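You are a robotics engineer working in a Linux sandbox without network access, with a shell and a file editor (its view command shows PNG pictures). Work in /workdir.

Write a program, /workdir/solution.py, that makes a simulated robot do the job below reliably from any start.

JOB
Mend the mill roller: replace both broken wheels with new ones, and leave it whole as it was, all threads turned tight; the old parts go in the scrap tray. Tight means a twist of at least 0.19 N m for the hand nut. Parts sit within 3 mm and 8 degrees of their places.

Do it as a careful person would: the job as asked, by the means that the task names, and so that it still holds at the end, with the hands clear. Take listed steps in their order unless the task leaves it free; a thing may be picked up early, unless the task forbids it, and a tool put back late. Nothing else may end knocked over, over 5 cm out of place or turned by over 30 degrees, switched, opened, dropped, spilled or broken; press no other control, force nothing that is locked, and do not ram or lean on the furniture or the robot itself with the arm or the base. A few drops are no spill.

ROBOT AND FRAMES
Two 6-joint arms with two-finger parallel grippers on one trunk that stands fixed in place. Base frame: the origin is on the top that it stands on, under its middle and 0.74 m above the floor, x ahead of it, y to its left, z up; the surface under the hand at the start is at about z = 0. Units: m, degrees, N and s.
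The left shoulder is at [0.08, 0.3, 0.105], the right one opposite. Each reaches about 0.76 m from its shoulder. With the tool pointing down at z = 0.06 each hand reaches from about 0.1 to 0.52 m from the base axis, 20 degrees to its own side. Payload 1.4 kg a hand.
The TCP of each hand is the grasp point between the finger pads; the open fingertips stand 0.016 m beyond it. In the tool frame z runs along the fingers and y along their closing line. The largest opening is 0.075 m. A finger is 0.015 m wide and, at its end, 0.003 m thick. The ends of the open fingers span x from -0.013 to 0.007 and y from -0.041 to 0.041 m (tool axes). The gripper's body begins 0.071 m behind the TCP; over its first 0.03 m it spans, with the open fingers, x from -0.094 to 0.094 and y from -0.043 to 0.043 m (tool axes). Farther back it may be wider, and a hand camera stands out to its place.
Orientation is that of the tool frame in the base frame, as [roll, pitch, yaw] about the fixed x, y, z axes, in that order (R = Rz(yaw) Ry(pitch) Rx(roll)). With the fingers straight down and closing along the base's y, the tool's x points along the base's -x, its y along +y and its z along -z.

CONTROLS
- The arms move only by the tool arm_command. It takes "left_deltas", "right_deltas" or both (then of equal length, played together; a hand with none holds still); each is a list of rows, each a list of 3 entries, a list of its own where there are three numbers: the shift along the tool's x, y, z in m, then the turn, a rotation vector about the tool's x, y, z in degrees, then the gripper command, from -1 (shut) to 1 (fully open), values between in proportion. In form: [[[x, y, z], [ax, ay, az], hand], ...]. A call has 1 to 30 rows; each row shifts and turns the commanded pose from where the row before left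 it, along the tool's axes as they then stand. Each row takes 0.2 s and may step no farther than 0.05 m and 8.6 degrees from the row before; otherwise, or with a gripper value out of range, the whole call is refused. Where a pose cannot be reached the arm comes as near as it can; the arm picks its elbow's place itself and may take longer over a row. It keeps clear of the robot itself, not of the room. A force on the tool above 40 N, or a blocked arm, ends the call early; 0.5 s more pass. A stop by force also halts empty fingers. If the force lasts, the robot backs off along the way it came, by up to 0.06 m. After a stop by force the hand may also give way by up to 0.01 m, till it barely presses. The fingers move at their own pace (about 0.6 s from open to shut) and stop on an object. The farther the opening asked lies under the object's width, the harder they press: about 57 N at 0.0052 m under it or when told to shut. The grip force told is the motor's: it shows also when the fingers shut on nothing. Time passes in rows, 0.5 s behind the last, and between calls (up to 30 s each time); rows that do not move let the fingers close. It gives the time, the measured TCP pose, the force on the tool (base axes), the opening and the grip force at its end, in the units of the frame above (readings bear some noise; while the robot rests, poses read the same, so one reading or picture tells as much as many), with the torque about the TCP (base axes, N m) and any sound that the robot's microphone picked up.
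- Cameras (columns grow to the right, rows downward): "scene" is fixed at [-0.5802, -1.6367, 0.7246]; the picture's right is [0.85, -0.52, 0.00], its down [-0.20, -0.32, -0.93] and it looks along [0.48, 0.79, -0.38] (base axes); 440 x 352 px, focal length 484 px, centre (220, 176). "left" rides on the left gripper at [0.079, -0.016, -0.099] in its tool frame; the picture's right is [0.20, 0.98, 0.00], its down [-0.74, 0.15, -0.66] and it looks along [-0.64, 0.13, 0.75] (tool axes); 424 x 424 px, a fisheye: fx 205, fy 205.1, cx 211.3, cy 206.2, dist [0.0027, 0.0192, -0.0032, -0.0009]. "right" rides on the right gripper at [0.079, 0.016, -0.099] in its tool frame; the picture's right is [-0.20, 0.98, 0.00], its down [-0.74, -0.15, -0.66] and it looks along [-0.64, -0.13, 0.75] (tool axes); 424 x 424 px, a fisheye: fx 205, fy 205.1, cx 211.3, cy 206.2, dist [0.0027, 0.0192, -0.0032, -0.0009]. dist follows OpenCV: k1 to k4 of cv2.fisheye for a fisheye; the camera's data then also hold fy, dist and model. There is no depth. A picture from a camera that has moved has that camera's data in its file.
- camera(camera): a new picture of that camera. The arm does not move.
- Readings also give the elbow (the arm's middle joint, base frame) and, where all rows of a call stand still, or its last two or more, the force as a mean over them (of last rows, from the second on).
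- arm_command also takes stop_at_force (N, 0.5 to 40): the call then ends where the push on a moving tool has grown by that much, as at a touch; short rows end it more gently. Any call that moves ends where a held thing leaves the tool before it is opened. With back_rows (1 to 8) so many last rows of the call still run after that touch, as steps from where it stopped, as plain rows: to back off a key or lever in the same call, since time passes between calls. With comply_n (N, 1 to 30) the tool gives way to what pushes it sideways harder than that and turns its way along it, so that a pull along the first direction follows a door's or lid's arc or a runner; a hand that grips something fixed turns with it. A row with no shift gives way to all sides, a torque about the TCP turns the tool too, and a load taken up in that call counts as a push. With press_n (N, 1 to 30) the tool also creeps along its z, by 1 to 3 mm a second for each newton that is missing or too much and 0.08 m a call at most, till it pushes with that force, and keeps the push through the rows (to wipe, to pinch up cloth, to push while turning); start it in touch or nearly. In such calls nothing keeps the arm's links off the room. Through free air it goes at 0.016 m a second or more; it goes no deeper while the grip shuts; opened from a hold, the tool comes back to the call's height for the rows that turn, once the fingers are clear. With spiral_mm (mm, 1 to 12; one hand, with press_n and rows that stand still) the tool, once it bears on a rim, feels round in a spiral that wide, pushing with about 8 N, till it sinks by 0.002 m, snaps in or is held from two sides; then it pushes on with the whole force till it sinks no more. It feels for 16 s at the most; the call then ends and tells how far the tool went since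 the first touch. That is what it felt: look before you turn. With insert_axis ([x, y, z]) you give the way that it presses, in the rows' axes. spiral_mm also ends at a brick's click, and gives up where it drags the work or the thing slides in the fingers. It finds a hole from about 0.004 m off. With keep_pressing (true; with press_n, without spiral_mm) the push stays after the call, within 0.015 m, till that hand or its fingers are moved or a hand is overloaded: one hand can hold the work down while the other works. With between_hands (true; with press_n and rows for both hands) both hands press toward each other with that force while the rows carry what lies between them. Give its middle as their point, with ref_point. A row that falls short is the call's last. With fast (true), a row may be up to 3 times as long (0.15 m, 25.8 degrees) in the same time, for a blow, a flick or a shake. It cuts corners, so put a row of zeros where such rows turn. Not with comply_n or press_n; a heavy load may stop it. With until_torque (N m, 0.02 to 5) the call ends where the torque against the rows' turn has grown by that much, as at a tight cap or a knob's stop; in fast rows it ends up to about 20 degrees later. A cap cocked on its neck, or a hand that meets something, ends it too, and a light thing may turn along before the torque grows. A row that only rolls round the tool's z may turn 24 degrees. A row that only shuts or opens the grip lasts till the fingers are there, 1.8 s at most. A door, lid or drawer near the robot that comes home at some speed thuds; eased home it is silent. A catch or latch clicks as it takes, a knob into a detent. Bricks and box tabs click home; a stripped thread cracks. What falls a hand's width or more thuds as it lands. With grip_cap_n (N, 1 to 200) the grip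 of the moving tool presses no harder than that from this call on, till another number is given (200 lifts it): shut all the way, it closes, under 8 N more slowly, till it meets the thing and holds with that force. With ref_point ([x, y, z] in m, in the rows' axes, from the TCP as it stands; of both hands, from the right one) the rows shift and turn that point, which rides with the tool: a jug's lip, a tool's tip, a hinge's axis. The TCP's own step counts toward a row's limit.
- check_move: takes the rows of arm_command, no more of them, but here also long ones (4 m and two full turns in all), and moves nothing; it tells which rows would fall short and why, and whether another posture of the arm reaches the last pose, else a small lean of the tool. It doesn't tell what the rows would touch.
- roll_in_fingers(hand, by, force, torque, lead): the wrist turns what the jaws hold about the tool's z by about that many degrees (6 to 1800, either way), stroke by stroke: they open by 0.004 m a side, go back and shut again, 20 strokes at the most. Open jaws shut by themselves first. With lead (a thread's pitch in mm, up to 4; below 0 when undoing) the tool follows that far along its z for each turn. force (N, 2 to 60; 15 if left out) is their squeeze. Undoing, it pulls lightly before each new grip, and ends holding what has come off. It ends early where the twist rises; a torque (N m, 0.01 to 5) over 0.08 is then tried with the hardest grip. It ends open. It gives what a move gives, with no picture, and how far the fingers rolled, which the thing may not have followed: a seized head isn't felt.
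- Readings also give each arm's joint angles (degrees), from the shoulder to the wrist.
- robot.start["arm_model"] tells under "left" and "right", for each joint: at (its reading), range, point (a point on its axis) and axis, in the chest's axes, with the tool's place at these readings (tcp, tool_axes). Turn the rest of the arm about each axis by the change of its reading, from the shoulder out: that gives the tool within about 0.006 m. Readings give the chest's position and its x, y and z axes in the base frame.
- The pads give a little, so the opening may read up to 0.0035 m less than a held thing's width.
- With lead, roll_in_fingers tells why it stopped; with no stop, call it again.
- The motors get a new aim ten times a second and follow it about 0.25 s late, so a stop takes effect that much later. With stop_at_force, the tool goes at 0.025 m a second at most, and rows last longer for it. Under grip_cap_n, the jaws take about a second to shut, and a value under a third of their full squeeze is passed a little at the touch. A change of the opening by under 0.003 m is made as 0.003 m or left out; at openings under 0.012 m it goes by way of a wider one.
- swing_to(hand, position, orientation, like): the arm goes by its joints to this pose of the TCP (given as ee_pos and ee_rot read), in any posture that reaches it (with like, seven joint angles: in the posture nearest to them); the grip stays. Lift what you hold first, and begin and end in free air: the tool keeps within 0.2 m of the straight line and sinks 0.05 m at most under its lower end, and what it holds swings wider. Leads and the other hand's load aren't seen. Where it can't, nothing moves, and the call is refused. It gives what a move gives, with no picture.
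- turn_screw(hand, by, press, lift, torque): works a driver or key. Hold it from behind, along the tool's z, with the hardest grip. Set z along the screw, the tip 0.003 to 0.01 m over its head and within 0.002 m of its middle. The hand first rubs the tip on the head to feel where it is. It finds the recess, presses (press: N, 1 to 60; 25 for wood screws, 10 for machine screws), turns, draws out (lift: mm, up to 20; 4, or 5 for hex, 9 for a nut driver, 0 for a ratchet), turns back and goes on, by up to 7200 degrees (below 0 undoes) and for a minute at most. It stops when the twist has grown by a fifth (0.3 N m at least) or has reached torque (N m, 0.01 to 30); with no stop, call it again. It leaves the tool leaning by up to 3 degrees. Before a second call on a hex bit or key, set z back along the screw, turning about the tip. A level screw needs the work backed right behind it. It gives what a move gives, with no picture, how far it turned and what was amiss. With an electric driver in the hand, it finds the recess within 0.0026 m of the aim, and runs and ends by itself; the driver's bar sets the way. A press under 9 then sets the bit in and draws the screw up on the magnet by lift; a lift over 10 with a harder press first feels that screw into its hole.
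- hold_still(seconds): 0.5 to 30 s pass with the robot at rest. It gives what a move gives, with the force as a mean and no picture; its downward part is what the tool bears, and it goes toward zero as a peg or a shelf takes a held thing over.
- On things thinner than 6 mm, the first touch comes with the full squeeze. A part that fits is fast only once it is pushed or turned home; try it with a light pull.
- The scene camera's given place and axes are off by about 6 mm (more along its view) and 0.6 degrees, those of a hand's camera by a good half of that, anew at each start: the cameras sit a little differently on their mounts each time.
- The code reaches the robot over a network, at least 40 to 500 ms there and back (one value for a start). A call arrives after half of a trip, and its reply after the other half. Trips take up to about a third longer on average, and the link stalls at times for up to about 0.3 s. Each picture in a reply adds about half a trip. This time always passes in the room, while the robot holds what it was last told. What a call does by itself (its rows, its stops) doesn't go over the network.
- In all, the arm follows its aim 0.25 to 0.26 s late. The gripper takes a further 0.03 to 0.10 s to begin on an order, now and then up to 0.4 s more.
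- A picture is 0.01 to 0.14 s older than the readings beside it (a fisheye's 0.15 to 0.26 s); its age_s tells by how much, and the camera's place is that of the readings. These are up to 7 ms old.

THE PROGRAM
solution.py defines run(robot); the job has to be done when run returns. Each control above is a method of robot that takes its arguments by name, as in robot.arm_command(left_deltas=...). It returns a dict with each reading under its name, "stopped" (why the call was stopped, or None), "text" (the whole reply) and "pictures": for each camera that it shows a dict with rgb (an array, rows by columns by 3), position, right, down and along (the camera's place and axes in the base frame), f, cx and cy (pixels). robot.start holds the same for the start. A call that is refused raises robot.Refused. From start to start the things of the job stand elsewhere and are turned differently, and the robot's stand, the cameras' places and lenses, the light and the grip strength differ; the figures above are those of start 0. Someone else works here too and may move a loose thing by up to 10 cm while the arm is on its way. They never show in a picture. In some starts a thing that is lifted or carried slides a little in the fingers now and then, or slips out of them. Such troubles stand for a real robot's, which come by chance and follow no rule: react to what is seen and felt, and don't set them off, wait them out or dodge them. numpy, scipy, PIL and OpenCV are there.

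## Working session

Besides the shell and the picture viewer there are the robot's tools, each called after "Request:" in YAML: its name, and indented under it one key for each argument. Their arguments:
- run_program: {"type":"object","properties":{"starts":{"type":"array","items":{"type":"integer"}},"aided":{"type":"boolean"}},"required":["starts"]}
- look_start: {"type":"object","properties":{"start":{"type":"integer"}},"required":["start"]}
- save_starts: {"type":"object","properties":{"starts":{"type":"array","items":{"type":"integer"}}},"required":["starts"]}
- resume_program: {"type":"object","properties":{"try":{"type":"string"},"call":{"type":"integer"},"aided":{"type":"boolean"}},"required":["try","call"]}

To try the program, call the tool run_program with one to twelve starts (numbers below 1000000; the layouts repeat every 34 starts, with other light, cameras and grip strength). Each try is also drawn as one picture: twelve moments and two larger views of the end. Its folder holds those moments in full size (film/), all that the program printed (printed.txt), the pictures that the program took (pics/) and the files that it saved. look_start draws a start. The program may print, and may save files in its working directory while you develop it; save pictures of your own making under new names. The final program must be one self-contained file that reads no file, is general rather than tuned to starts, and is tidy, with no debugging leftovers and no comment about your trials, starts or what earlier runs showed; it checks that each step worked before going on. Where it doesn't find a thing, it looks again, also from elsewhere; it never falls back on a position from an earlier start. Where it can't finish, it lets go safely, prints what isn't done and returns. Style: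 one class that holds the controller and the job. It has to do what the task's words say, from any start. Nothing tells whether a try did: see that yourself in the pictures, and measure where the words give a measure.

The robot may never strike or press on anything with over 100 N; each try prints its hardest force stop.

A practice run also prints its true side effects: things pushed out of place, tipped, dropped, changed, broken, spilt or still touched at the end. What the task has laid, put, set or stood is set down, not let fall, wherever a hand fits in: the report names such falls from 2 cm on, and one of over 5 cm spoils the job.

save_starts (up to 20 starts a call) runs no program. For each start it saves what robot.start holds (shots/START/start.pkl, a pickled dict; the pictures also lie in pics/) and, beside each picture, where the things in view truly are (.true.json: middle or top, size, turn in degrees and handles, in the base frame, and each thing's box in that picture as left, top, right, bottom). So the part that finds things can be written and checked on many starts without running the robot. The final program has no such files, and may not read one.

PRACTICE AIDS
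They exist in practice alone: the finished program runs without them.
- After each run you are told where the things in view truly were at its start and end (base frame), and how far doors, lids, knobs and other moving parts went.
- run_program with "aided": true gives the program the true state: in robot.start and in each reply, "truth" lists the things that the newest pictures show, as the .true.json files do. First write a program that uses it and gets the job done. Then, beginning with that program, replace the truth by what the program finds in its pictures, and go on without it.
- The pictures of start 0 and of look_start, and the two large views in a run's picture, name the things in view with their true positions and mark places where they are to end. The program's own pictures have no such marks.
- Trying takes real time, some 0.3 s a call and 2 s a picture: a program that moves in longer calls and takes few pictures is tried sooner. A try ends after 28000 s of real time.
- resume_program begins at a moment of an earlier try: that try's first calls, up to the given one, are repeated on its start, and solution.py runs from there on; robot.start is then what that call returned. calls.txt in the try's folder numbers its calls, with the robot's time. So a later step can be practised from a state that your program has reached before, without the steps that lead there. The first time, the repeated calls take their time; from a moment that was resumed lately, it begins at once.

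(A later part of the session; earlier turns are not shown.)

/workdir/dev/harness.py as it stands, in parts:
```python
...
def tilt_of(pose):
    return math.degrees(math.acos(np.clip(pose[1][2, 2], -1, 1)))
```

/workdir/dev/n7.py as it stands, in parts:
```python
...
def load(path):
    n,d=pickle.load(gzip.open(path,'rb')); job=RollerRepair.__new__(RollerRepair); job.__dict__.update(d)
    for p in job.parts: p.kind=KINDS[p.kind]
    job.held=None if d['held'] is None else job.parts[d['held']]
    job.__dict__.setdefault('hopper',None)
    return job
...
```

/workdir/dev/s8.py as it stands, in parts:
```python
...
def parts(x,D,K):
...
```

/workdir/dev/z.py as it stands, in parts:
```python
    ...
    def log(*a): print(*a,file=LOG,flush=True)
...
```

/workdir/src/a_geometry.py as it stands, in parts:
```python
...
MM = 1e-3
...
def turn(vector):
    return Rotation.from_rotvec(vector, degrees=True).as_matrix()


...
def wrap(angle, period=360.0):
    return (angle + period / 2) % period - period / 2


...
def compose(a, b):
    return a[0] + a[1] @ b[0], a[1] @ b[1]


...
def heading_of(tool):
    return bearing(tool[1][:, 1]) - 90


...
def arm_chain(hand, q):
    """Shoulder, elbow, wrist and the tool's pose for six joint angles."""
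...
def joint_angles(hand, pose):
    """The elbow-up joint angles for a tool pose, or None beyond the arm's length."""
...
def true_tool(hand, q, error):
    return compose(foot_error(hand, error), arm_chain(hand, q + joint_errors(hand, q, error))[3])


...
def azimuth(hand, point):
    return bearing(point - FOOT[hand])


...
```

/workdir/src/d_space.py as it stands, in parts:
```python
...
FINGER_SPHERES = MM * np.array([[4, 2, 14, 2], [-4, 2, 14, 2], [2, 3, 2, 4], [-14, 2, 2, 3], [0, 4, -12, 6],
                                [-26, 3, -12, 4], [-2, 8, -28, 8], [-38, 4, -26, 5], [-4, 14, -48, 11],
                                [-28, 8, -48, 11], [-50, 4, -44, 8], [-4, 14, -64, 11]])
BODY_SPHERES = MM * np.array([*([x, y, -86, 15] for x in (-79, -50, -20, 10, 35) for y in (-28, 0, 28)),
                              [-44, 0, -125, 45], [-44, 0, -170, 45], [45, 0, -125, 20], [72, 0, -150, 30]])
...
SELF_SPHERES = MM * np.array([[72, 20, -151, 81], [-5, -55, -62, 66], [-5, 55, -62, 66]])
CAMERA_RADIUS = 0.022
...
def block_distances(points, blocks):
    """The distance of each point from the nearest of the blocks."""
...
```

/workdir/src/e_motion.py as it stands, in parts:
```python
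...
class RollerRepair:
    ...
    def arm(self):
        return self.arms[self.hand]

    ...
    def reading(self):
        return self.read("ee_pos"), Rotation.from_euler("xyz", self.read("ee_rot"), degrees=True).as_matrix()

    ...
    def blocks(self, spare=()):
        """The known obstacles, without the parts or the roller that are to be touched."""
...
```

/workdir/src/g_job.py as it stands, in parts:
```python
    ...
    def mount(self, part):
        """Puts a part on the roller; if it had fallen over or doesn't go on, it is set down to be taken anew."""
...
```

View /workdir/pics/chart.png

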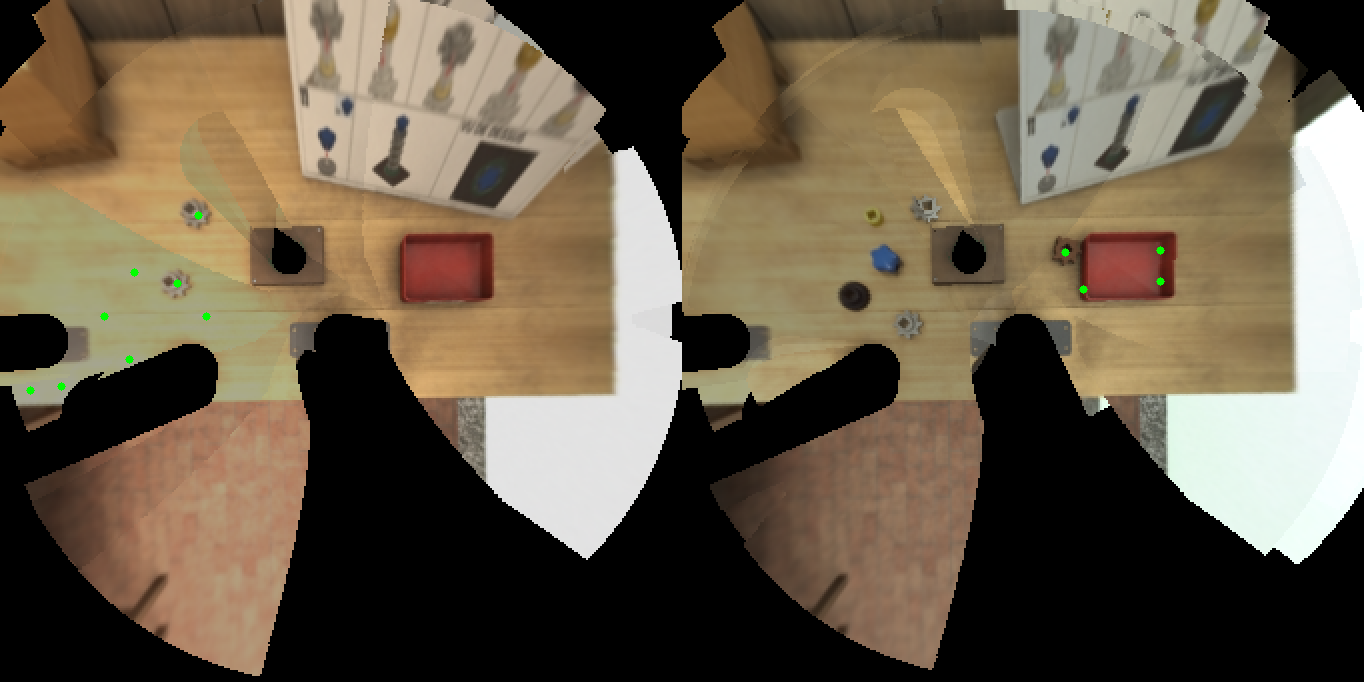

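```bash
cd /workdir && cat > /tmp/s1.py <<'E'
exec(open('/workdir/dev/n7.py').read().split("\nif __name__")[0])
d='/workdir/runs/031_start358'
job=load(d+'/ck_mount6_285.pkz'); L=pickle.load(open(d+'/log.pkl','rb')); E={e.get('n',0):e for e in L}
print(E[285]['text'][:900])
print(open(d+'/trace.txt').read().split('== mount new wheel 6')[1])
job.readings=E[283]; pose=job.reading(); part=job.parts[6]; blocks=job.blocks()
names=['cam']+['body%d'%i for i in range(len(BODY_SPHERES))]+['f%d'%i for i in range(24)]+['link']*5
for i,row in enumerate(E[285]['call'][1]['right_deltas']):
    pose=compose(pose,(np.array(row[0]),turn(row[1]))); q=joint_angles('right',pose); t=true_tool('right',q,job.arm.error)
    shoulder, elbow, wrist, read = arm_chain('right', q)
    finger = FINGER_SPHERES + [0, 0.0495 / 2, 0, 0]
    S=np.array([[*job.arm.mount[0], CAMERA_RADIUS], *BODY_SPHERES, *finger, *finger * [1, -1, 1, 1]])
    P=t[0]+S[:,:3]@t[1].T; D=np.array([block_distances(P,[b])-S[:,3] for b in blocks]); b,s=np.unravel_index(D.argmin(),D.shape)
    centres = read[0] + SELF_SPHERES[:, :3] @ read[1].T
    own = (np.linalg.norm(centres - np.linspace(shoulder, elbow, 14)[:, None], axis=-1) - SELF_SPHERES[:, 3]).min()
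    print(i+1,t[0]/MM,'roll %.0f'%wrap(heading_of(t)-azimuth('right',t[0])),'tilt %.0f'%(180-tilt_of(t)),q,'min %.0f'%(D.min()/MM),names[s],P[s]/MM,np.array(blocks[b])[[0,1,6,7]]/MM,'own %.0f'%(own/MM))
E
python3 /tmp/s1.py
```

```text
time_s: 554.6
left_ee_pos: [0.2574, 0.5004, 0.3275]
left_ee_rot: [-179.6, 39.1, -134.7]
left_force: [-0.5, 0.3, -0.6]
left_ft_torque: [0.01, -0.01, 0.01]
left_finger_gap: 0.075
left_grasp_force: 0.0
left_joint angles: [-45.8, -8.2, 0.0, 67.9, 81.1, 89.4, -0.3]
left_elbow: [0.0478, 0.287, 0.366]
right_ee_pos: [0.142, -0.1941, 0.0878]
right_ee_rot: [178.5, 13.1, -163.5]
right_force: [-2.5, -0.8, 2.0]
right_ft_torque: [0.01, -0.51, -0.02]
right_finger_gap: 0.0493
right_grasp_force: 0.0
right_joint angles: [49.5, -35.0, 0.0, 136.3, 66.9, 95.8, 32.3]
right_elbow: [-0.0246, -0.3999, 0.3208]
right joints allow a turn about the tool's z of: [80.0, -30.0]
chest position: [0.0001, 0.0003, 0.105]
chest axes: [[1.0, 0.0, 0.0], [0.0, 1.0, 0.0], [0.0, 0.0, 1.0]]
stops so far: 1, the hardest at 57 N
stopped in row 16 (right hand): the force on the tool passed its limit at 57 N (the readings are from af

 281  541s grasp new wheel roll 56 lean 0
 284  549s examine#20 new wheel exp (132.4 -205.0 0.0|0.0 t0.0) got (134.6 -204.8 0.1|32.6 t0.4) share 0.97 good 105 
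 284  549s grasp new wheel roll -43 lean 10
 285  555s STOP stopped in row 16 (right hand): the force on the tool passed its limit at 57 N (the readings are from after th (140.4 -195.5 89.7|-162.4 t166.2)
 285  555s TROUBLE stopped in row 16 (right hand): the force on the tool passed its limit at 57 N (the readings are from after the stop); the commanded pose is now the measured one
 285  555s 
1 [ 136.9 -201.4  102.6] roll 49 tilt 3 [ 62.3 -28.2 130.8  74.8  88.5 -37.4] min 29 f20 [ 173.7 -192.8  151.5] [ 224.6 -201.2   12.   158. ] own 26
2 [ 140.7 -196.2  121.5] roll 42 tilt 6 [ 59.8 -28.8 126.5  76.5  87.8 -33.1] min 27 f20 [ 177.5 -194.7  171.1] [ 224.6 -201.2   12.   158. ] own 27
3 [ 144.4 -190.9  140.4] roll 35 tilt 10 [ 57.6 -29.2 122.2  78.   87.2 -28.4] min 31 f18 [ 175.5 -195.   170. ] [ 224.6 -201.2   12.   158. ] own 29
4 [ 148.1 -185.7  159.3] roll 28 tilt 13 [ 55.7 -29.3 117.9  79.2  86.9 -23.4] min 34 f14 [ 175.3 -191.9  158.4] [ 224.6 -201.2   12.   158. ] own 31
5 [ 151.8 -180.4  178.2] roll 21 tilt 16 [ 54.1 -29.2 113.5  80.3  86.9 -18. ] min 35 f12 [ 178.  -188.3  165. ] [ 224.6 -201.2   12.   158. ] own 34
6 [ 155.4 -175.1  197.2] roll 14 tilt 19 [ 52.9 -28.9 109.2  81.2  87.1 -12.3] min 41 f12 [ 180.8 -185.3  183.7] [ 224.6 -201.2   12.   158. ] own 39
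7 [ 159.1 -169.8  216.1] roll 7 tilt 22 [ 52.  -28.4 104.8  82.   87.8  -6.3] min 54 f12 [ 183.2 -182.2  202.2] [ 224.6 -201.2   12.   158. ] own 44
8 [ 162.7 -164.5  235. ] roll 0 tilt 25 [ 51.5 -27.8 100.3  82.8  88.9   0.1] min 69 f12 [ 185.4 -178.8  220.6] [ 224.6 -201.2   12.   158. ] own 52
9 [ 158.3 -170.3  209.2] roll -6 tilt 23 [ 51.8 -30.  107.4  80.1  90.9   6.4] min 49 f12 [ 178.8 -187.3  194.4] [ 224.6 -201.2   12.   158. ] own 51
10 [ 153.9 -176.1  183.3] roll -13 tilt 21 [ 51.8 -31.9 114.1  77.5  92.6  12.5] min 36 f13 [ 177.6 -190.7  171.1] [ 224.6 -201.2   12.   158. ] own 50
11 [ 149.5 -181.9  157.5] roll -19 tilt 19 [ 51.6 -33.3 120.5  75.   93.9  18.4] min 32 f17 [ 182.5 -193.8  176.5] [ 224.6 -201.2   12.   158. ] own 48
12 [ 145.  -187.8  131.7] roll -25 tilt 16 [ 51.  -34.2 126.6  72.4  94.8  24.2] min 24 f19 [ 184.6 -200.6  166.6] [ 224.6 -201.2   12.   158. ] own 46
13 [ 140.6 -193.6  105.9] roll -32 tilt 14 [ 50.2 -34.8 132.6  69.6  95.5  29.6] min 19 f22 [ 186.6 -207.8  160.2] [ 224.6 -201.2   12.   158. ] own 40
14 [ 136.2 -199.4   80. ] roll -38 tilt 12 [ 49.1 -34.7 138.3  66.5  95.9  34.8] min 6 body12 [  93.2 -240.8  156.5] [  60. -300.   50.  145.] own 18
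15 [ 131.8 -205.2   54.2] roll -44 tilt 10 [ 47.7 -34.  143.9  62.9  96.   39.7] min 1 body12 [  87.2 -240.3  132.8] [  60. -300.   50.  145.] own 1
16 [ 131.8 -205.2   54.2] roll -44 tilt 10 [ 47.7 -34.  143.9  62.9  96.   39.7] min 1 body12 [  87.2 -240.3  132.8] [  60. -300.   50.  145.] own 1
17 [ 131.8 -205.2   54.2] roll -44 tilt 10 [ 47.7 -34.  143.9  62.9  96.   39.7] min 1 body12 [  87.2 -240.3  132.8] [  60. -300.   50.  145.] own 1
```

```bash
cd /workdir && ls && wc -l src/*.py && cat src/a_geometry.py src/b_edges.py
```

```text
__pycache__
dev
mk.sh
pics
runs
shots
solution.py
src
src_v4
src_v5
src_v6
start0
summ.py
  202 src/a_geometry.py
  202 src/b_edges.py
  174 src/c_models.py
  144 src/cc_colours.py
   67 src/cd_calibration.py
  142 src/d_space.py
  235 src/e_motion.py
  173 src/f_seeing.py
  445 src/g_job.py
 1784 total
"""Mend the mill roller: take it apart, scrap the two broken wheels, build it up with new ones.

The arms' readings are some millimetres and degrees off, so each arm is calibrated against what
its hand camera sees, and every grasp and insertion is aimed by fitting part outlines to pictures.
Lengths are in metres and angles in degrees; a pose is a pair (position, rotation matrix).
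"""
import heapq
import math
from functools import partial
from types import SimpleNamespace

import cv2
import numpy as np
from scipy import ndimage
from scipy.spatial.transform import Rotation

MM = 1e-3
UP = np.array([0.0, 0.0, 1.0])
STILL = (np.zeros(3), np.zeros(3))

# The robot.
HANDS = ("left", "right")
INWARD = {"left": -1, "right": 1}
FOOT = {"left": np.array([0.06, 0.3, 0.0]), "right": np.array([0.06, -0.3, 0.0])}
SHOULDER = np.array([0.02, 0.0, 0.105])
UPPER_ARM = np.array([0.0, 0.0, 0.264])
FOREARM = np.array([0.245, 0.0, 0.06])
WRIST = np.array([0.0, 0.0, -0.074])
HAND = np.array([-0.044, 0.0, -0.1663])
HAND_WEIGHT = np.array([-0.044, 0.0, -0.075])
JOINT_YIELD = np.array([1.5, 2.9, 5.0, 20.0])
POINT_DOWN = np.diag([-1.0, 1.0, -1.0])
JOINT_MIN = np.array([-148.0, -88.0, 2.0, -88.0, 2.0, -118.0])
JOINT_MAX = np.array([173.0, 118.0, 175.0, 88.0, 178.0, 118.0])
FULL_GAP = 0.075
TIP = 0.016
FINGER = MM * np.array([[-56.3, 3.0, -40.0], [-6.4, 0.1, 16.0], [6.3, 0.5, 16.0],
                        [6.1, 3.2, 16.0], [6.2, 7.9, -11.0], [6.0, 24.9, -51.4]])
# An arm's errors: six joint zeros, the foot's shift (mm) and tilt, the camera's shift (mm) and turn,
# and how much more than JOINT_YIELD the four loaded joints give.
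ERROR_SPREAD = np.r_[0.3, 1.5, 1.5, 2.5, 2.0, 3.0, 1, 1, 3, 1.0, 1.5, 4, 3, 5, [0.25] * 3, [0.25] * 4]


# ---------------------------------------------------------------- poses and arm kinematics

def turn(vector):
    return Rotation.from_rotvec(vector, degrees=True).as_matrix()


def turn_vector(rotation):
    return Rotation.from_matrix(rotation).as_rotvec(degrees=True)


def about_x(angle):
    c, s = math.cos(math.radians(angle)), math.sin(math.radians(angle))
    return np.array([[1, 0, 0], [0, c, -s], [0, s, c]])


def about_y(angle):
    c, s = math.cos(math.radians(angle)), math.sin(math.radians(angle))
    return np.array([[c, 0, s], [0, 1, 0], [-s, 0, c]])


def about_z(angle):
    c, s = math.cos(math.radians(angle)), math.sin(math.radians(angle))
    return np.array([[c, -s, 0], [s, c, 0], [0, 0, 1]])


def wrap(angle, period=360.0):
    return (angle + period / 2) % period - period / 2


def bearing(vector):
    return math.degrees(math.atan2(vector[1], vector[0]))


def compose(a, b):
    return a[0] + a[1] @ b[0], a[1] @ b[1]


def invert(a):
    return -a[1].T @ a[0], a[1].T


def shifted(pose, shift):
    return pose[0] + shift, pose[1]


def nudged(pose, x):
    """The pose moved by x[:3] (mm) and turned by x[3:], both along its own axes."""
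    return compose(pose, (MM * x[:3], turn(x[3:])))


def level_pose(point, yaw=0.0, height=0.0):
    return np.array([point[0], point[1], height]), about_z(yaw)


def yaw_of(pose):
    return bearing(pose[1][:, 0])


def levelled(pose, height=None):
    return level_pose(pose[0], yaw_of(pose), pose[0][2] if height is None else height)


def heading_of(tool):
    return bearing(tool[1][:, 1]) - 90


def attitude(heading, lean):
    """Fingers down, leaning toward the heading; they close level and across it."""
    return about_z(heading) @ about_y(-lean) @ POINT_DOWN


def arm_chain(hand, q):
    """Shoulder, elbow, wrist and the tool's pose for six joint angles."""
    side = INWARD[hand]
    frame = about_z(side * q[0])
    shoulder = FOOT[hand] + frame @ SHOULDER
    elbow = shoulder + frame @ about_y(q[1]) @ UPPER_ARM
    wrist = elbow + frame @ about_y(q[1] + q[2] - 90) @ FOREARM
    frame = frame @ about_y(q[1] + q[2] + q[3] - 180)
    palm = frame @ about_x(-side * (q[4] - 90)) @ about_z(-side * q[5])
    return shoulder, elbow, wrist, (wrist + frame @ WRIST + palm @ HAND, palm @ POINT_DOWN)


def joint_angles(hand, pose):
    """The elbow-up joint angles for a tool pose, or None beyond the arm's length."""
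    side = INWARD[hand]
    palm = pose[1] @ POINT_DOWN
    centre = pose[0] - palm @ HAND - FOOT[hand]
    swing = bearing(centre)
    pitch, sway, roll = Rotation.from_matrix(about_z(-swing) @ palm).as_euler("YXZ", degrees=True)
    x, _, z = about_z(-swing) @ centre - about_y(pitch) @ WRIST - SHOULDER
    upper, fore = UPPER_ARM[2], np.linalg.norm(FOREARM)
    cosine = (x * x + z * z - upper ** 2 - fore ** 2) / (2 * upper * fore)
    if abs(cosine) > 1:
        return None
    bend = math.acos(cosine)
    lift = math.degrees(math.atan2(x, z) - math.atan2(fore * math.sin(bend), upper + fore * cosine))
    elbow = math.degrees(bend + math.atan2(FOREARM[2], FOREARM[0]))
    return np.array([side * swing, lift, elbow, pitch + 180 - lift - elbow, 90 - side * sway, -side * roll])


def joint_margin(q):
    """Degrees left to the nearest joint limit."""
    return -math.inf if q is None else min((q - JOINT_MIN).min(), (JOINT_MAX - q).min())


def foot_error(hand, error):
    tilt = about_x(error[9]) @ about_y(error[10])
    return FOOT[hand] - tilt @ FOOT[hand] + MM * error[6:9], tilt


def joint_errors(hand, q, error):
    """True minus read joint angles: the zeros are off, and the joints yield to the arm's weight."""
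    shoulder, elbow, wrist, (tcp, axes) = arm_chain(hand, q)
    outward, sideways, _ = about_z(INWARD[hand] * q[0]).T
    palm = tcp + axes @ HAND_WEIGHT
    loads = np.array([(palm + 0.6 * wrist + elbow - 2.6 * shoulder) @ outward,
                      (palm + 0.6 * wrist - 1.6 * elbow) @ outward,
                      (palm - wrist) @ outward, (palm - wrist) @ sideways * INWARD[hand]])
    return error[:6] + np.r_[0, JOINT_YIELD * (1 + error[17:21]) * loads, 0]


def true_tool(hand, q, error):
    return compose(foot_error(hand, error), arm_chain(hand, q + joint_errors(hand, q, error))[3])


def motor_angles(hand, pose, error):
    """The joint readings at which the tool truly has this pose, or None."""
    q = joint_angles(hand, compose(invert(foot_error(hand, error)), pose))
    return None if q is None else q - joint_errors(hand, q - joint_errors(hand, q, error), error)


def azimuth(hand, point):
    return bearing(point - FOOT[hand])


def sweep(hand, start, goal, stride):
    """The poses after start on the way to goal; azimuth, reach and attitude change evenly."""
    first, last = azimuth(hand, start[0]), azimuth(hand, goal[0])
    a, b = swung(start, FOOT[hand], -first), swung(goal, FOOT[hand], -last)
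    spin = turn_vector(a[1].T @ b[1])
    arc = math.radians(last - first) * (max(a[0][0], b[0][0]) - FOOT[hand][0])
    length = math.hypot(np.linalg.norm(b[0] - a[0]), arc)
    angle = np.linalg.norm(a[1] @ spin + (last - first) * UP)
    count = max(1, math.ceil(max(length / stride, angle / 7.5)))
    return [swung((a[0] + share * (b[0] - a[0]), a[1] @ turn(share * spin)), FOOT[hand], first + share * (last - first))
            for share in np.arange(1, count + 1) / count]


def apart(a, b):
    """Distance and angle between two poses."""
    return np.linalg.norm(a[0] - b[0]), np.linalg.norm(turn_vector(a[1].T @ b[1]))


def swung(pose, centre, angle):
    """The pose turned about the vertical through centre."""
    return centre + about_z(angle) @ (pose[0] - centre), about_z(angle) @ pose[1]


# ---------------------------------------------------------------- pictures and edge fitting

def camera_pose(picture):
    axes = np.stack([picture["right"], picture["down"], picture["along"]], 1)
    return np.array(picture["position"]), Rotation.from_matrix(axes).as_matrix()


def true_mount(view, error):
    return nudged(view.mount, np.r_[view.mount[1].T @ error[11:14], error[14:17]])


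def true_camera(view, error):
    return compose(true_tool(view.hand, view.q, error), true_mount(view, error))


def project(view, points):
    """Pixels of points given in the camera's axes."""
    radius = np.hypot(points[..., 0], points[..., 1]) + 1e-12
    angle = np.minimum(np.arctan2(radius, points[..., 2]), 1.4)
    bent = angle * np.polyval([*view.dist[::-1], 1.0], angle * angle)
    return view.centre + view.focal * points[..., :2] * (bent / radius)[..., None]


def pixels(view, camera, points):
    return project(view, (points - camera[0]) @ camera[1])


def sight_lines(view, camera, uv):
    offset = (np.asarray(uv, float) - view.centre) / view.focal
    bent = np.linalg.norm(offset, axis=-1, keepdims=True) + 1e-12
    angle = bent
    for _ in range(8):
        angle = bent / np.polyval([*view.dist[::-1], 1.0], angle * angle)
    return np.concatenate([offset / bent * np.sin(angle), np.cos(angle)], -1) @ camera[1].T


def on_level(view, camera, uv, height):
    ray = sight_lines(view, camera, uv)
    return camera[0] + ray * ((height - camera[0][2]) / np.minimum(ray[..., 2:], -1e-6))


def all_pixels(view):
    return grid(np.arange(view.rgb.shape[0]), np.arange(view.rgb.shape[1]))[:, ::-1].reshape(*view.rgb.shape[:2], 2)


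def lens_mask(view):
    uv = all_pixels(view)
    size = np.array(view.rgb.shape[1::-1])
    return (np.linalg.norm(uv - size / 2, axis=-1) < 0.525 * size[0]) & ((uv > 3) & (uv < size - 4)).all(-1)


def open_mask(view, error):
    """The pixels that show the room and not the hand."""
    mount = true_mount(view, error)
    rays = sight_lines(view, mount, all_pixels(view)[::4, ::4])
    hand = np.kron(rays[..., 2] < -0.6 * rays[..., 0], np.ones((4, 4))).astype(np.uint8)
    corners = np.concatenate([FINGER, FINGER * [1, 0, 1], MM * np.array([[-75, 0, -60], [6, 27, -60]])])
    for side in (-1, 1):
        uv = pixels(view, mount, (corners + [0, view.gap / 2, 0]) * [1, side, 1])
        cv2.fillConvexPoly(hand, cv2.convexHull(np.rint(uv).astype(np.int32)), 1)
    return lens_mask(view) & (cv2.dilate(hand, np.ones((5, 5), np.uint8)) == 0)


def sample(image, uv):
    height, width = image.shape[:2]
    u, v = np.clip(uv[..., 0], 0, width - 1.001), np.clip(uv[..., 1], 0, height - 1.001)
    column, row = u.astype(int), v.astype(int)
    a, b = (u - column)[..., None], (v - row)[..., None]
    return ((image[row, column] * (1 - a) + image[row, column + 1] * a) * (1 - b)
            + (image[row + 1, column] * (1 - a) + image[row + 1, column + 1] * a) * b)


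def within(mask, uv):
    column, row = np.rint(uv[..., 0]).astype(int), np.rint(uv[..., 1]).astype(int)
    inside = (column >= 0) & (row >= 0) & (column < mask.shape[1]) & (row < mask.shape[0])
    return inside & mask[row * inside, column * inside]


def edges(points, tangents, contrast, keep=True, tag=""):
    """Edge samples. Outside is to the right of the tangent as the camera sees it; contrast is
    the colour change expected from inside to outside, or zeros for any change."""
    points = np.asarray(points, float)
    keep = np.broadcast_to(keep, len(points))
    return SimpleNamespace(points=points[keep], tangents=np.broadcast_to(tangents, points.shape)[keep],
                           contrast=np.broadcast_to(contrast, points.shape)[keep],
                           tags=np.full(keep.sum(), tag, object))


def joined(*groups):
    return SimpleNamespace(**{name: np.concatenate([getattr(group, name) for group in groups])
                              for name in ("points", "tangents", "contrast", "tags")})


def edge_pixels(view, camera, outline):
    """Where the edge samples lie in the picture, and their outward normals there."""
    uv = pixels(view, camera, outline.points)
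    along = pixels(view, camera, outline.points + 1e-4 * outline.tangents) - uv
    along /= np.linalg.norm(along, axis=1, keepdims=True) + 1e-12
    return uv, along[:, ::-1] * [-1, 1]


def edge_strengths(view, uv, normals, contrast, steps):
    """How strongly the colour changes as expected, at each step along each normal."""
    across = normals[:, ::-1] * [1, -1]
    spots = (uv[:, None, None] + steps[None, :, None, None] * normals[:, None, None]
             + np.array([-0.7, 0, 0.7])[None, None, :, None] * across[:, None, None])
    profile = sample(view.rgb, spots).mean(2)
    slope = 2 * ndimage.gaussian_filter1d(profile, 1.2, axis=1, order=1)
    signed = (slope * contrast[:, None]).sum(-1)
    strength = np.where(contrast.any(1)[:, None], signed, np.linalg.norm(slope, axis=-1))
    return strength / (profile.mean((1, 2))[:, None] + 20)


def match_edges(view, camera, outline, reach, usable):
    """Finds each edge sample in the picture, within reach pixels of where it is expected."""
    uv, normals = edge_pixels(view, camera, outline)
    shown = within(usable, uv)
    uv, normals = uv[shown], normals[shown]
    steps = np.arange(-reach - 2, reach + 2.01, 0.5)
    strength = edge_strengths(view, uv, normals, outline.contrast[shown], steps)
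    score = strength * np.exp(-0.5 * (steps / reach) ** 2)
    score[:, :4] = score[:, -4:] = -1
    rows, best = np.arange(len(uv)), score.argmax(1)
    before, peak, after = strength[rows, best - 1], strength[rows, best], strength[rows, best + 1]
    offset = 0.5 * (before - after) / np.minimum(before - 2 * peak + after, -1e-9)
    found = (np.abs(offset) <= 1) & (peak > 0.025)
    return SimpleNamespace(points=outline.points[shown], normals=normals, tags=outline.tags[shown],
                           uv=uv + (steps[best] + 0.5 * np.clip(offset, -1, 1))[:, None] * normals,
                           weights=found * np.clip(peak / 0.08, 0, 1))


def misfit(view, camera, match):
    return ((pixels(view, camera, match.points) - match.uv) * match.normals).sum(1)


def fit_edges(sights, x, spread, reaches, prior=None):
    """Adjusts x so that model outlines fall on the pictures' edges.

    A sight is (view, camera, outline, usable): camera(x) is the camera's pose in the model's
    frame, outline(eye) the edges seen from there, usable the pixels that may show them.
    """
    x, spread = np.array(x, float), np.asarray(spread, float)
    prior = x.copy() if prior is None else prior
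    for reach in reaches:
        matches = [match_edges(view, camera(x), outline(camera(x)[0]), reach, usable)
                   for view, camera, outline, usable in sights]
        trust = np.concatenate([match.weights for match in matches])

        def misfits(y):
            return np.concatenate([misfit(view, camera(y), match)
                                   for (view, camera, _, _), match in zip(sights, matches)])

        errors = misfits(x)
        slopes = np.stack([misfits(x + step) - errors for step in 0.01 * np.diag(spread)], 1) / 0.01
        step = np.zeros(len(x))
        for scale in (0.6 * reach, 0.4 * reach, 0.25 * reach, 0.2 * reach):
            weights = trust / (1 + ((errors + slopes @ step) / scale) ** 2) / 0.5 ** 2
            stiffness = slopes.T @ (weights[:, None] * slopes) + np.eye(len(x))
            step = -np.linalg.solve(stiffness, slopes.T @ (weights * errors) + (x - prior) / spread)
        x += step * spread
    errors = misfits(x)
    good = (np.abs(errors) < 0.7) & (trust > 0)
    tags = np.concatenate([match.tags for match in matches])
    return SimpleNamespace(x=x, good=int(good.sum()), share=good.sum() / max(len(good), 1),
                           shares={tag: good[tags == tag].mean() for tag in set(tags)},
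                           spread=spread * np.sqrt(np.diag(np.linalg.inv(stiffness))), matches=matches)


def fit_pose(view, camera, outline, pose, spread, usable, reaches=(3, 2, 2)):
    """Refines the pose of one thing in one picture."""
    fit = fit_edges([(view, lambda x: compose(invert(nudged(pose, x)), camera), outline, usable)],
                    np.zeros(6), spread, reaches)
    fit.pose = nudged(pose, fit.x)
    return fit


def search_pose(view, camera, outline, pose, shifts, turns, usable, blur=1.2):
    """Of all these turns about the thing's z and shifts, the pose whose outline fits best."""
    smooth = cv2.GaussianBlur(view.rgb.astype(np.float32), (0, 0), blur)
    level = smooth.mean(2, keepdims=True) + 20
    slopes = np.dstack([np.gradient(smooth, axis=1) / level, np.gradient(smooth, axis=0) / level])
    results = []
    for angle in turns:
        turned = pose[0], pose[1] @ about_z(angle)
        local = compose(invert(turned), camera)
        model = outline(local[0])
        normals = edge_pixels(view, local, model)[1]
        uv = pixels(view, local, model.points[None] + shifts[:, None])
        found = sample(slopes, uv)
        slope = found[..., :3] * normals[:, :1] + found[..., 3:] * normals[:, 1:]
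        strength = np.where(model.contrast.any(1), (slope * model.contrast).sum(-1), np.linalg.norm(slope, axis=-1))
        scores = (np.clip(strength / 0.15, -1, 1) * within(usable, uv)).mean(1)
        results.append((scores.max(), shifted(turned, turned[1] @ shifts[scores.argmax()])))
    return max(results, key=lambda result: result[0])[1]


def grid(*axes):
    return np.stack(np.meshgrid(*axes, indexing="ij"), -1).reshape(-1, len(axes))


def around(span, step):
    return step * np.arange(-round(span / step), round(span / step) + 1)
```

```bash
cd /workdir && cat src/c_models.py src/cc_colours.py
```

```text
# ---------------------------------------------------------------- outlines of the things

BRIGHTER = np.array([0.65, 0.6, 0.3])
LESS_GREEN = np.array([1.0, -0.7, 0.0])
LESS_BLUE = np.array([0.6, 0.2, -0.8])
LESS_PALE = np.array([0.1, -0.2, -0.95])
LESS_YELLOW = np.array([-0.3, -0.45, 0.85])
ANY_CHANGE = np.zeros(3)

PLATE = (0.07, 0.055, 0.012)
FLANGE = (0.036, 0.016)
BORE = 0.0167
NUT_SEAT = 0.1485
ROLLER_TOP = 0.176
SHAFT_TOP = 0.148
STUD_TOP = 0.158
PITCH = 0.0015
TRAY = (0.08, 0.06, 0.03)
TRAY_FLOOR = 0.004
HOPPER = (0.132, 0.143)
WHEEL = SimpleNamespace(height=0.017, disc=0.0073, hub=0.0158,
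                        tooth=[(21.0, -19.9), (26.8, -7.1), (28.7, -0.6), (28.8, 5.5), (21.0, 9.3)])
SPACER = SimpleNamespace(height=0.0094, radius=0.0147)
GEAR = SimpleNamespace(height=0.0147, disc=0.0091, tooth=[(25.6, -4.5), (28.1, -1.4), (28.2, 2.7), (25.7, 6.0)])
NUT = SimpleNamespace(mean_radius=0.0212, wave=0.00267, lobes=(0.0157, 0.0261),
                      middle=0.0203, stem=0.0117, insert=0.0072)


def ring(radius, count):
    angles = np.linspace(0, 2 * np.pi, count, endpoint=False)
    radial = np.stack([np.cos(angles), np.sin(angles), 0 * angles], 1)
    return radius * radial, np.cross(UP, radial)


def polyline(corners, counts, margin=0.1):
    """Points and tangents along the stretches between consecutive corners."""
    points, tangents = [], []
    for a, b, count in zip(corners[:-1], corners[1:], counts):
        shares = np.linspace(margin, 1 - margin, count) if count > 1 else np.full(count, 0.5)
        points.append(a + shares[:, None] * (b - a))
        tangents.append(np.tile((b - a) / np.linalg.norm(b - a), (count, 1)))
    return np.concatenate(points), np.concatenate(tangents)


def rectangle(half_x, half_y, count, margin=0.1):
    corners = np.array([[1, -1, 0], [1, 1, 0], [-1, 1, 0], [-1, -1, 0], [1, -1, 0]]) * [half_x, half_y, 0]
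    return polyline(corners, [count] * 4, margin)


def facing(eye, points, tangents):
    """Whether the wall under a counter-clockwise contour is turned toward the eye."""
    return ((eye - points) * np.cross(tangents, UP)).sum(1) > 0


def on_near_side(eye, points):
    return ((eye - points)[:, :2] * points[:, :2]).sum(1) > 0


def silhouette(eye, points, tangents, bottom, top):
    """The outline of an upright prism: its foot where it faces the eye, else its top."""
    return points + np.where(facing(eye, points, tangents), bottom, top)[:, None] * UP


def behind(eye, points, radius, bottom, top, centre=(0.0, 0.0)):
    """Whether an upright cylinder stands between the eye and each point."""
    start, way = points[:, :2] - centre, eye - points
    rise = np.where(np.abs(way[:, 2]) < 1e-6, 1e-6, way[:, 2])
    ends = np.sort(np.clip((np.array([[bottom], [top]]) - points[:, 2]) / rise, 0, 1), axis=0)
    nearest = np.clip(-(start * way[:, :2]).sum(1) / ((way[:, :2] ** 2).sum(1) + 1e-12), *ends)
    return (ends[1] > ends[0]) & (np.linalg.norm(start + nearest[:, None] * way[:, :2], axis=1) < radius)


def finger_outline(eye):
    groups = []
    for side in (-1, 1):
        points, tangents = polyline((FINGER + [0, FULL_GAP / 2, 0]) * [1, side, 1], (16, 2, 1, 7, 12))
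        groups.append(edges(points, -side * tangents, BRIGHTER, points[:, 2] > -0.032 - (points[:, 0] > 0)))
    return joined(*groups)


def stand_outline(eye, pile_top=ROLLER_TOP):
    """The base plate and the green flange on it."""
    points, tangents = rectangle(*PLATE[:2], 24, 0.04)
    points = silhouette(eye, points, tangents, 0, PLATE[2])
    plate = edges(points, tangents, BRIGHTER, ~behind(eye, points, 0.031, 0.02, pile_top), "plate")
    points, tangents = ring(FLANGE[0], 48)
    points = silhouette(eye, points, tangents, PLATE[2], FLANGE[1])
    return joined(plate, edges(points, tangents, LESS_GREEN, ~behind(eye, points, 0.031, 0.02, pile_top), "flange"))


def knob_contour():
    angles = np.linspace(0, 2 * np.pi, 80, endpoint=False)
    points = ring(1.0, 80)[0] * (NUT.mean_radius + NUT.wave * np.cos(5 * angles))[:, None]
    tangents = np.roll(points, -1, 0) - np.roll(points, 1, 0)
    return points, tangents / np.linalg.norm(tangents, axis=1, keepdims=True)


def nut_outline(eye):
    """The five-lobed knob, with its foot at the origin and a lobe along x."""
    points, tangents = knob_contour()
    return edges(silhouette(eye, points, tangents, *NUT.lobes), tangents, LESS_BLUE,
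                 facing(eye, points, tangents) == on_near_side(eye, points), "nut")


def prism_outline(eye, points, tangents, ends, hiders):
    """The outline of a blue prism seen from any side, where no cylinder (radius, bottom, top) overlaps it."""
    walls = facing(eye, points, tangents)
    lines = [(points + end * UP, tangents * np.sign(eye[2] - end), walls != (side * (eye[2] - end) > 0))
             for end, side in zip(ends, (-1, 1))]
    lines += [(points + height * UP, np.outer(2 * walls - 1, UP), walls != np.roll(walls, -1))
              for height in np.linspace(*ends, 7)[1:-1]]
    groups = []
    for spots, along, keep in lines:
        overlapped = np.any([behind(eye, 2 * spots - eye, *hider) for hider in hiders], 0)
        groups.append(edges(spots, along, LESS_BLUE, keep & ~overlapped))
    return joined(*groups)


def tilted_nut_outline(eye, tilt, height):
    """The nut tilted about y, with the middle of its knob at this height over the origin."""
    axes = about_y(tilt) @ about_z(180)
    foot = height * UP - NUT.middle * axes[:, 2]
    eye = (eye - foot) @ axes
    # The knob's edge is rounded, so it looks the thinner the more its face is turned to the eye.
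    steepness = abs(eye[2] - NUT.middle) / np.linalg.norm(eye - NUT.middle * UP)
    rim = NUT.middle + np.array([-0.003, 0.003]) * (1 + math.sqrt((1 - steepness) / (1 + steepness)))
    knob, tangents = knob_contour()
    insert, along = ring(NUT.insert, 16)
    outline = joined(prism_outline(eye, 1.04 * knob, tangents, rim, [(NUT.stem, 0, NUT.middle), (0.018, *rim)]),
                     prism_outline(eye, *ring(NUT.stem, 36), (0, rim[0]), [(NUT.mean_radius, *rim)]),
                     edges(insert, -along, -LESS_BLUE, eye[2] < -0.3 * np.linalg.norm(eye)))
    return edges(foot + outline.points @ axes.T, outline.tangents @ axes.T, outline.contrast)


def toothed(tooth, count, samples):
    """The contour of count teeth, each given by its corners as (radius in mm, angle)."""
    corners = [about_z(angle + 360 * k / count)[:, 0] * radius * MM for k in range(count) for radius, angle in tooth]
    return polyline(np.array(corners + corners[:1]), samples * count, 0.25)


def bore_outline(height, contrast):
    points, tangents = rectangle(BORE / 2, BORE / 2, 7, 0.15)
    return edges(points + height * UP, -tangents, contrast)


def wheel_outline(eye, contrast=LESS_PALE):
    """The top faces of a crusher wheel; its shiny sides take the colour of the table."""
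    points, tangents = toothed(WHEEL.tooth, 8, [2, 2, 1, 3, 3])
    points = points + WHEEL.disc * UP
    teeth = edges(points, tangents, contrast, ~behind(eye, points, WHEEL.hub + MM, 0, WHEEL.height))
    return joined(teeth, bore_outline(WHEEL.height, contrast))


def close_wheel_outline(eye):
    points, tangents = toothed(WHEEL.tooth, 8, [2, 2, 1, 3, 3])
    hub, along = ring(WHEEL.hub, 36)
    return joined(wheel_outline(eye, ANY_CHANGE),
                  edges(points, tangents, ANY_CHANGE, on_near_side(eye, points) & facing(eye, points, tangents)),
                  edges(hub + WHEEL.height * UP, along, ANY_CHANGE, ~facing(eye, hub, along)))


def spacer_outline(eye, contrast=LESS_YELLOW):
    points, tangents = ring(SPACER.radius, 48)
    return joined(edges(silhouette(eye, points, tangents, 0, SPACER.height), tangents, contrast),
                  bore_outline(SPACER.height, contrast))


def gear_outline(eye, contrast=BRIGHTER):
    points, tangents = toothed(GEAR.tooth, 20, [1, 1, 1, 1])
    outer = facing(eye, points, tangents) == on_near_side(eye, points)
    return joined(edges(silhouette(eye, points, tangents, 0, GEAR.disc), tangents, contrast, outer),
                  bore_outline(GEAR.height, ANY_CHANGE))


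# ---------------------------------------------------------------- colours and kinds of parts

def log_colours(view):
    """Per pixel the logarithms of red/green, blue/green and green."""
    rgb = cv2.GaussianBlur(view.rgb.astype(np.float32), (0, 0), 0.8) + 8
    return np.log(np.dstack([rgb[..., 0] / rgb[..., 1], rgb[..., 2] / rgb[..., 1], rgb[..., 1]]))


def wood_colour(views, error):
    """The colour of the table top, which fills most of what the camera sees steeply below it."""
    steep = [sight_lines(view, true_camera(view, error), all_pixels(view))[..., 2] < -0.7 for view in views]
    seen = np.concatenate([log_colours(view)[lens_mask(view) & mask] for view, mask in zip(views, steep)])
    colour = np.array([0.2, -0.37])
    for tolerance in (0.35, 0.2, 0.1):
        near = np.linalg.norm(seen[:, :2] - colour, axis=1) < tolerance
        colour = np.median(seen[near, :2], axis=0) if near.any() else colour
    return colour


def tints(view, wood):
    """The picture's colours relative to the table top's."""
    tint = log_colours(view) - [*wood, 0]
    table = lens_mask(view) & (np.abs(tint[..., :2]) < 0.06).all(-1)
    return tint - [0, 0, np.median(tint[table, 2]) if table.any() else 5.0]


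def is_table(tint):
    red, blue, bright = np.moveaxis(tint, -1, 0)
    return (blue < 0.11) & (red - blue - 0.2 * np.maximum(bright, -0.3) < 0.19) & (red > -0.25)


def is_blue(tint):
    return tint[..., 1] - tint[..., 0] > 0.85


def is_red(tint):
    return tint[..., 0] > 0.4


def is_silver(tint):
    return (tint[..., 1] > 0.13) & (tint[..., 0] < 0.03) & (tint[..., 2] > -0.55) & ~is_blue(tint)


def is_yellow(tint):
    return (tint[..., 1] < -0.3) & (tint[..., 0] < 0.1)


def is_black(tint):
    return (tint[..., 2] < -0.6) & (tint[..., 1] > 0.1) & (tint[..., 0] < 0.05) & ~is_blue(tint)


def is_rusty(tint):
    return (tint[..., 0] > 0.12) & (tint[..., 2] < -0.4) & (tint[..., 1] < 0.12)


def new_kind(name, colour, outline, close_outline, radius, height, width, grip, teeth, period=90, on_ledge=False,
             tilt=0, middle=None):
    """outline: on the table; close_outline: before any background; width: where it is held; grip: the
    fingertips' height above its foot; period: its symmetry; on_ledge: the fingertips rest on something there."""
    return SimpleNamespace(**locals())


def resting_nut(tilt, middle, grip, period):
    """The nut as it comes to rest after a fall: tilted so far, with the middle of its knob at this height."""
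    outline = partial(tilted_nut_outline, tilt=tilt, height=middle)
    return new_kind("hand nut", is_blue, outline, outline, 0.024, middle + 0.024, 0.0473, grip, 1, period,
                    on_ledge=grip == 0, tilt=tilt, middle=middle)


NEW_WHEEL = new_kind("new wheel", is_silver, wheel_outline, close_wheel_outline,
                     0.029, 0.017, 0.0305, WHEEL.disc, 8, on_ledge=True)
OLD_WHEEL = new_kind("broken wheel", is_rusty, partial(wheel_outline, contrast=BRIGHTER), close_wheel_outline,
                     0.029, 0.017, 0.0305, WHEEL.disc, 8, on_ledge=True)
RING = new_kind("spacer", is_yellow, spacer_outline, partial(spacer_outline, contrast=ANY_CHANGE),
                0.015, 0.0098, 0.0285, 0.003, 1)
DRIVE_GEAR = new_kind("gear", is_black, gear_outline, partial(gear_outline, contrast=ANY_CHANGE),
                      0.0285, 0.015, 0.0552, 0.0025, 20)
HAND_NUT = new_kind("hand nut", is_blue, nut_outline, nut_outline, 0.024, 0.0275, 0.0473, 0.003, 5, period=72)
NUT_ON_SIDE = resting_nut(90, 0.02, 0.016, 360)
RESTING_NUTS = (resting_nut(0, NUT.middle, 0.003, 72), resting_nut(65, 0.02, 0.016, 360), NUT_ON_SIDE,
                resting_nut(180, 0.007, 0.0, 72))
LEANS = range(-15, 45, 5)
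# The parts that come off, from the top down, with the height of each one's seat.
PILE = ((HAND_NUT, NUT_SEAT), (DRIVE_GEAR, 0.133), (RING, 0.123), (OLD_WHEEL, 0.1065),
        (RING, 0.0965), (OLD_WHEEL, 0.08))


def alike_turns(kind):
    """The turns at which a part's teeth look the same, but its square bore doesn't."""
    return np.arange(0, kind.period, 360 / kind.teeth)


def new_part(kind, seat):
    """pose: of its foot, if known; exact: whether that is more than a sighting; hold: its pose in the tool."""
    return SimpleNamespace(kind=kind, seat=seat, pose=None, exact=True, hold=None, last_place=None)


def nut_posture(view, wood, place):
    """The kind and the pose of the resting nut whose outline lies nearest to the edge of the blue at this place."""
    blue = is_blue(tints(view, wood))
    border = all_pixels(view)[blue & ~ndimage.binary_erosion(blue) & view.usable]
    options = [(math.inf, HAND_NUT, level_pose(place))]
    shifts = MM * grid(around(15, 1.5), around(15, 1.5), [0])
    for kind in RESTING_NUTS if len(border) else ():
        turns = around(kind.period / 2, 6)
        pose = search_pose(view, view.camera, kind.outline, level_pose(place), shifts, turns, view.usable)
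        pose = fit_pose(view, view.camera, kind.outline, pose, (3, 3, 1, 1, 1, 3), view.usable).pose
        camera = compose(invert(pose), view.camera)
        uv = pixels(view, camera, kind.outline(camera[0]).points)
        gaps = np.linalg.norm(uv[:, None] - border, axis=-1).clip(0, 10)
        options.append((gaps.min(0).mean() + gaps.min(1).mean(), kind if kind.tilt else HAND_NUT, levelled(pose)))
    return min(options, key=lambda option: option[0])[1:]


def ways_to_hold(kind, pose, direction):
    """The (cost, heading, lean) of each way to hold a part that lies in this direction from the arm.

    A fallen nut is taken leaning far, to be tipped by leaning the other way; else it can only be moved.
    """
    if kind.tilt:
        return [(cost, yaw_of(pose) + lobe + back, lean) for lobe in range(0, 360, kind.period)
                for cost, back, lean in ((0, 0, -35), (0, 180, 45), (60, 0, 5), (60, 180, 5))]
    step = 36 if kind is HAND_NUT else 6
    first = direction + wrap(yaw_of(pose) - direction, step)
    return [(((lean - 15) / 8) ** 2, heading, lean) for heading in first + around(108, step) for lean in LEANS]


def grasp(kind, pose, heading, lean):
    """The tool pose that holds a part resting at this pose; the nut's widest place isn't its middle."""
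    axes, slant = attitude(heading, lean), math.sin(math.radians(lean))
    along_lobe = math.cos(math.radians(5 * (heading - yaw_of(pose))))
    ahead = 0.005 * along_lobe - 0.002 if kind is HAND_NUT else 0.0
    if kind.tilt:
        ahead = 0.007 * (slant - along_lobe * math.cos(math.radians(kind.tilt)))
    tips = pose[0] + about_z(heading) @ [ahead, 0, kind.grip + FINGER[2, 0] * abs(slant)]
    return tips - TIP * axes[:, 2], axes


def tipped(kind, hold, lean):
    """The hold of a fallen nut as if it stood level when the hand leans the other way."""
    axes = attitude(0 if lean < 0 else 180, 10 - lean).T
    return hold[0] + kind.middle * hold[1][:, 2] - NUT.middle * axes[:, 2], axes
```

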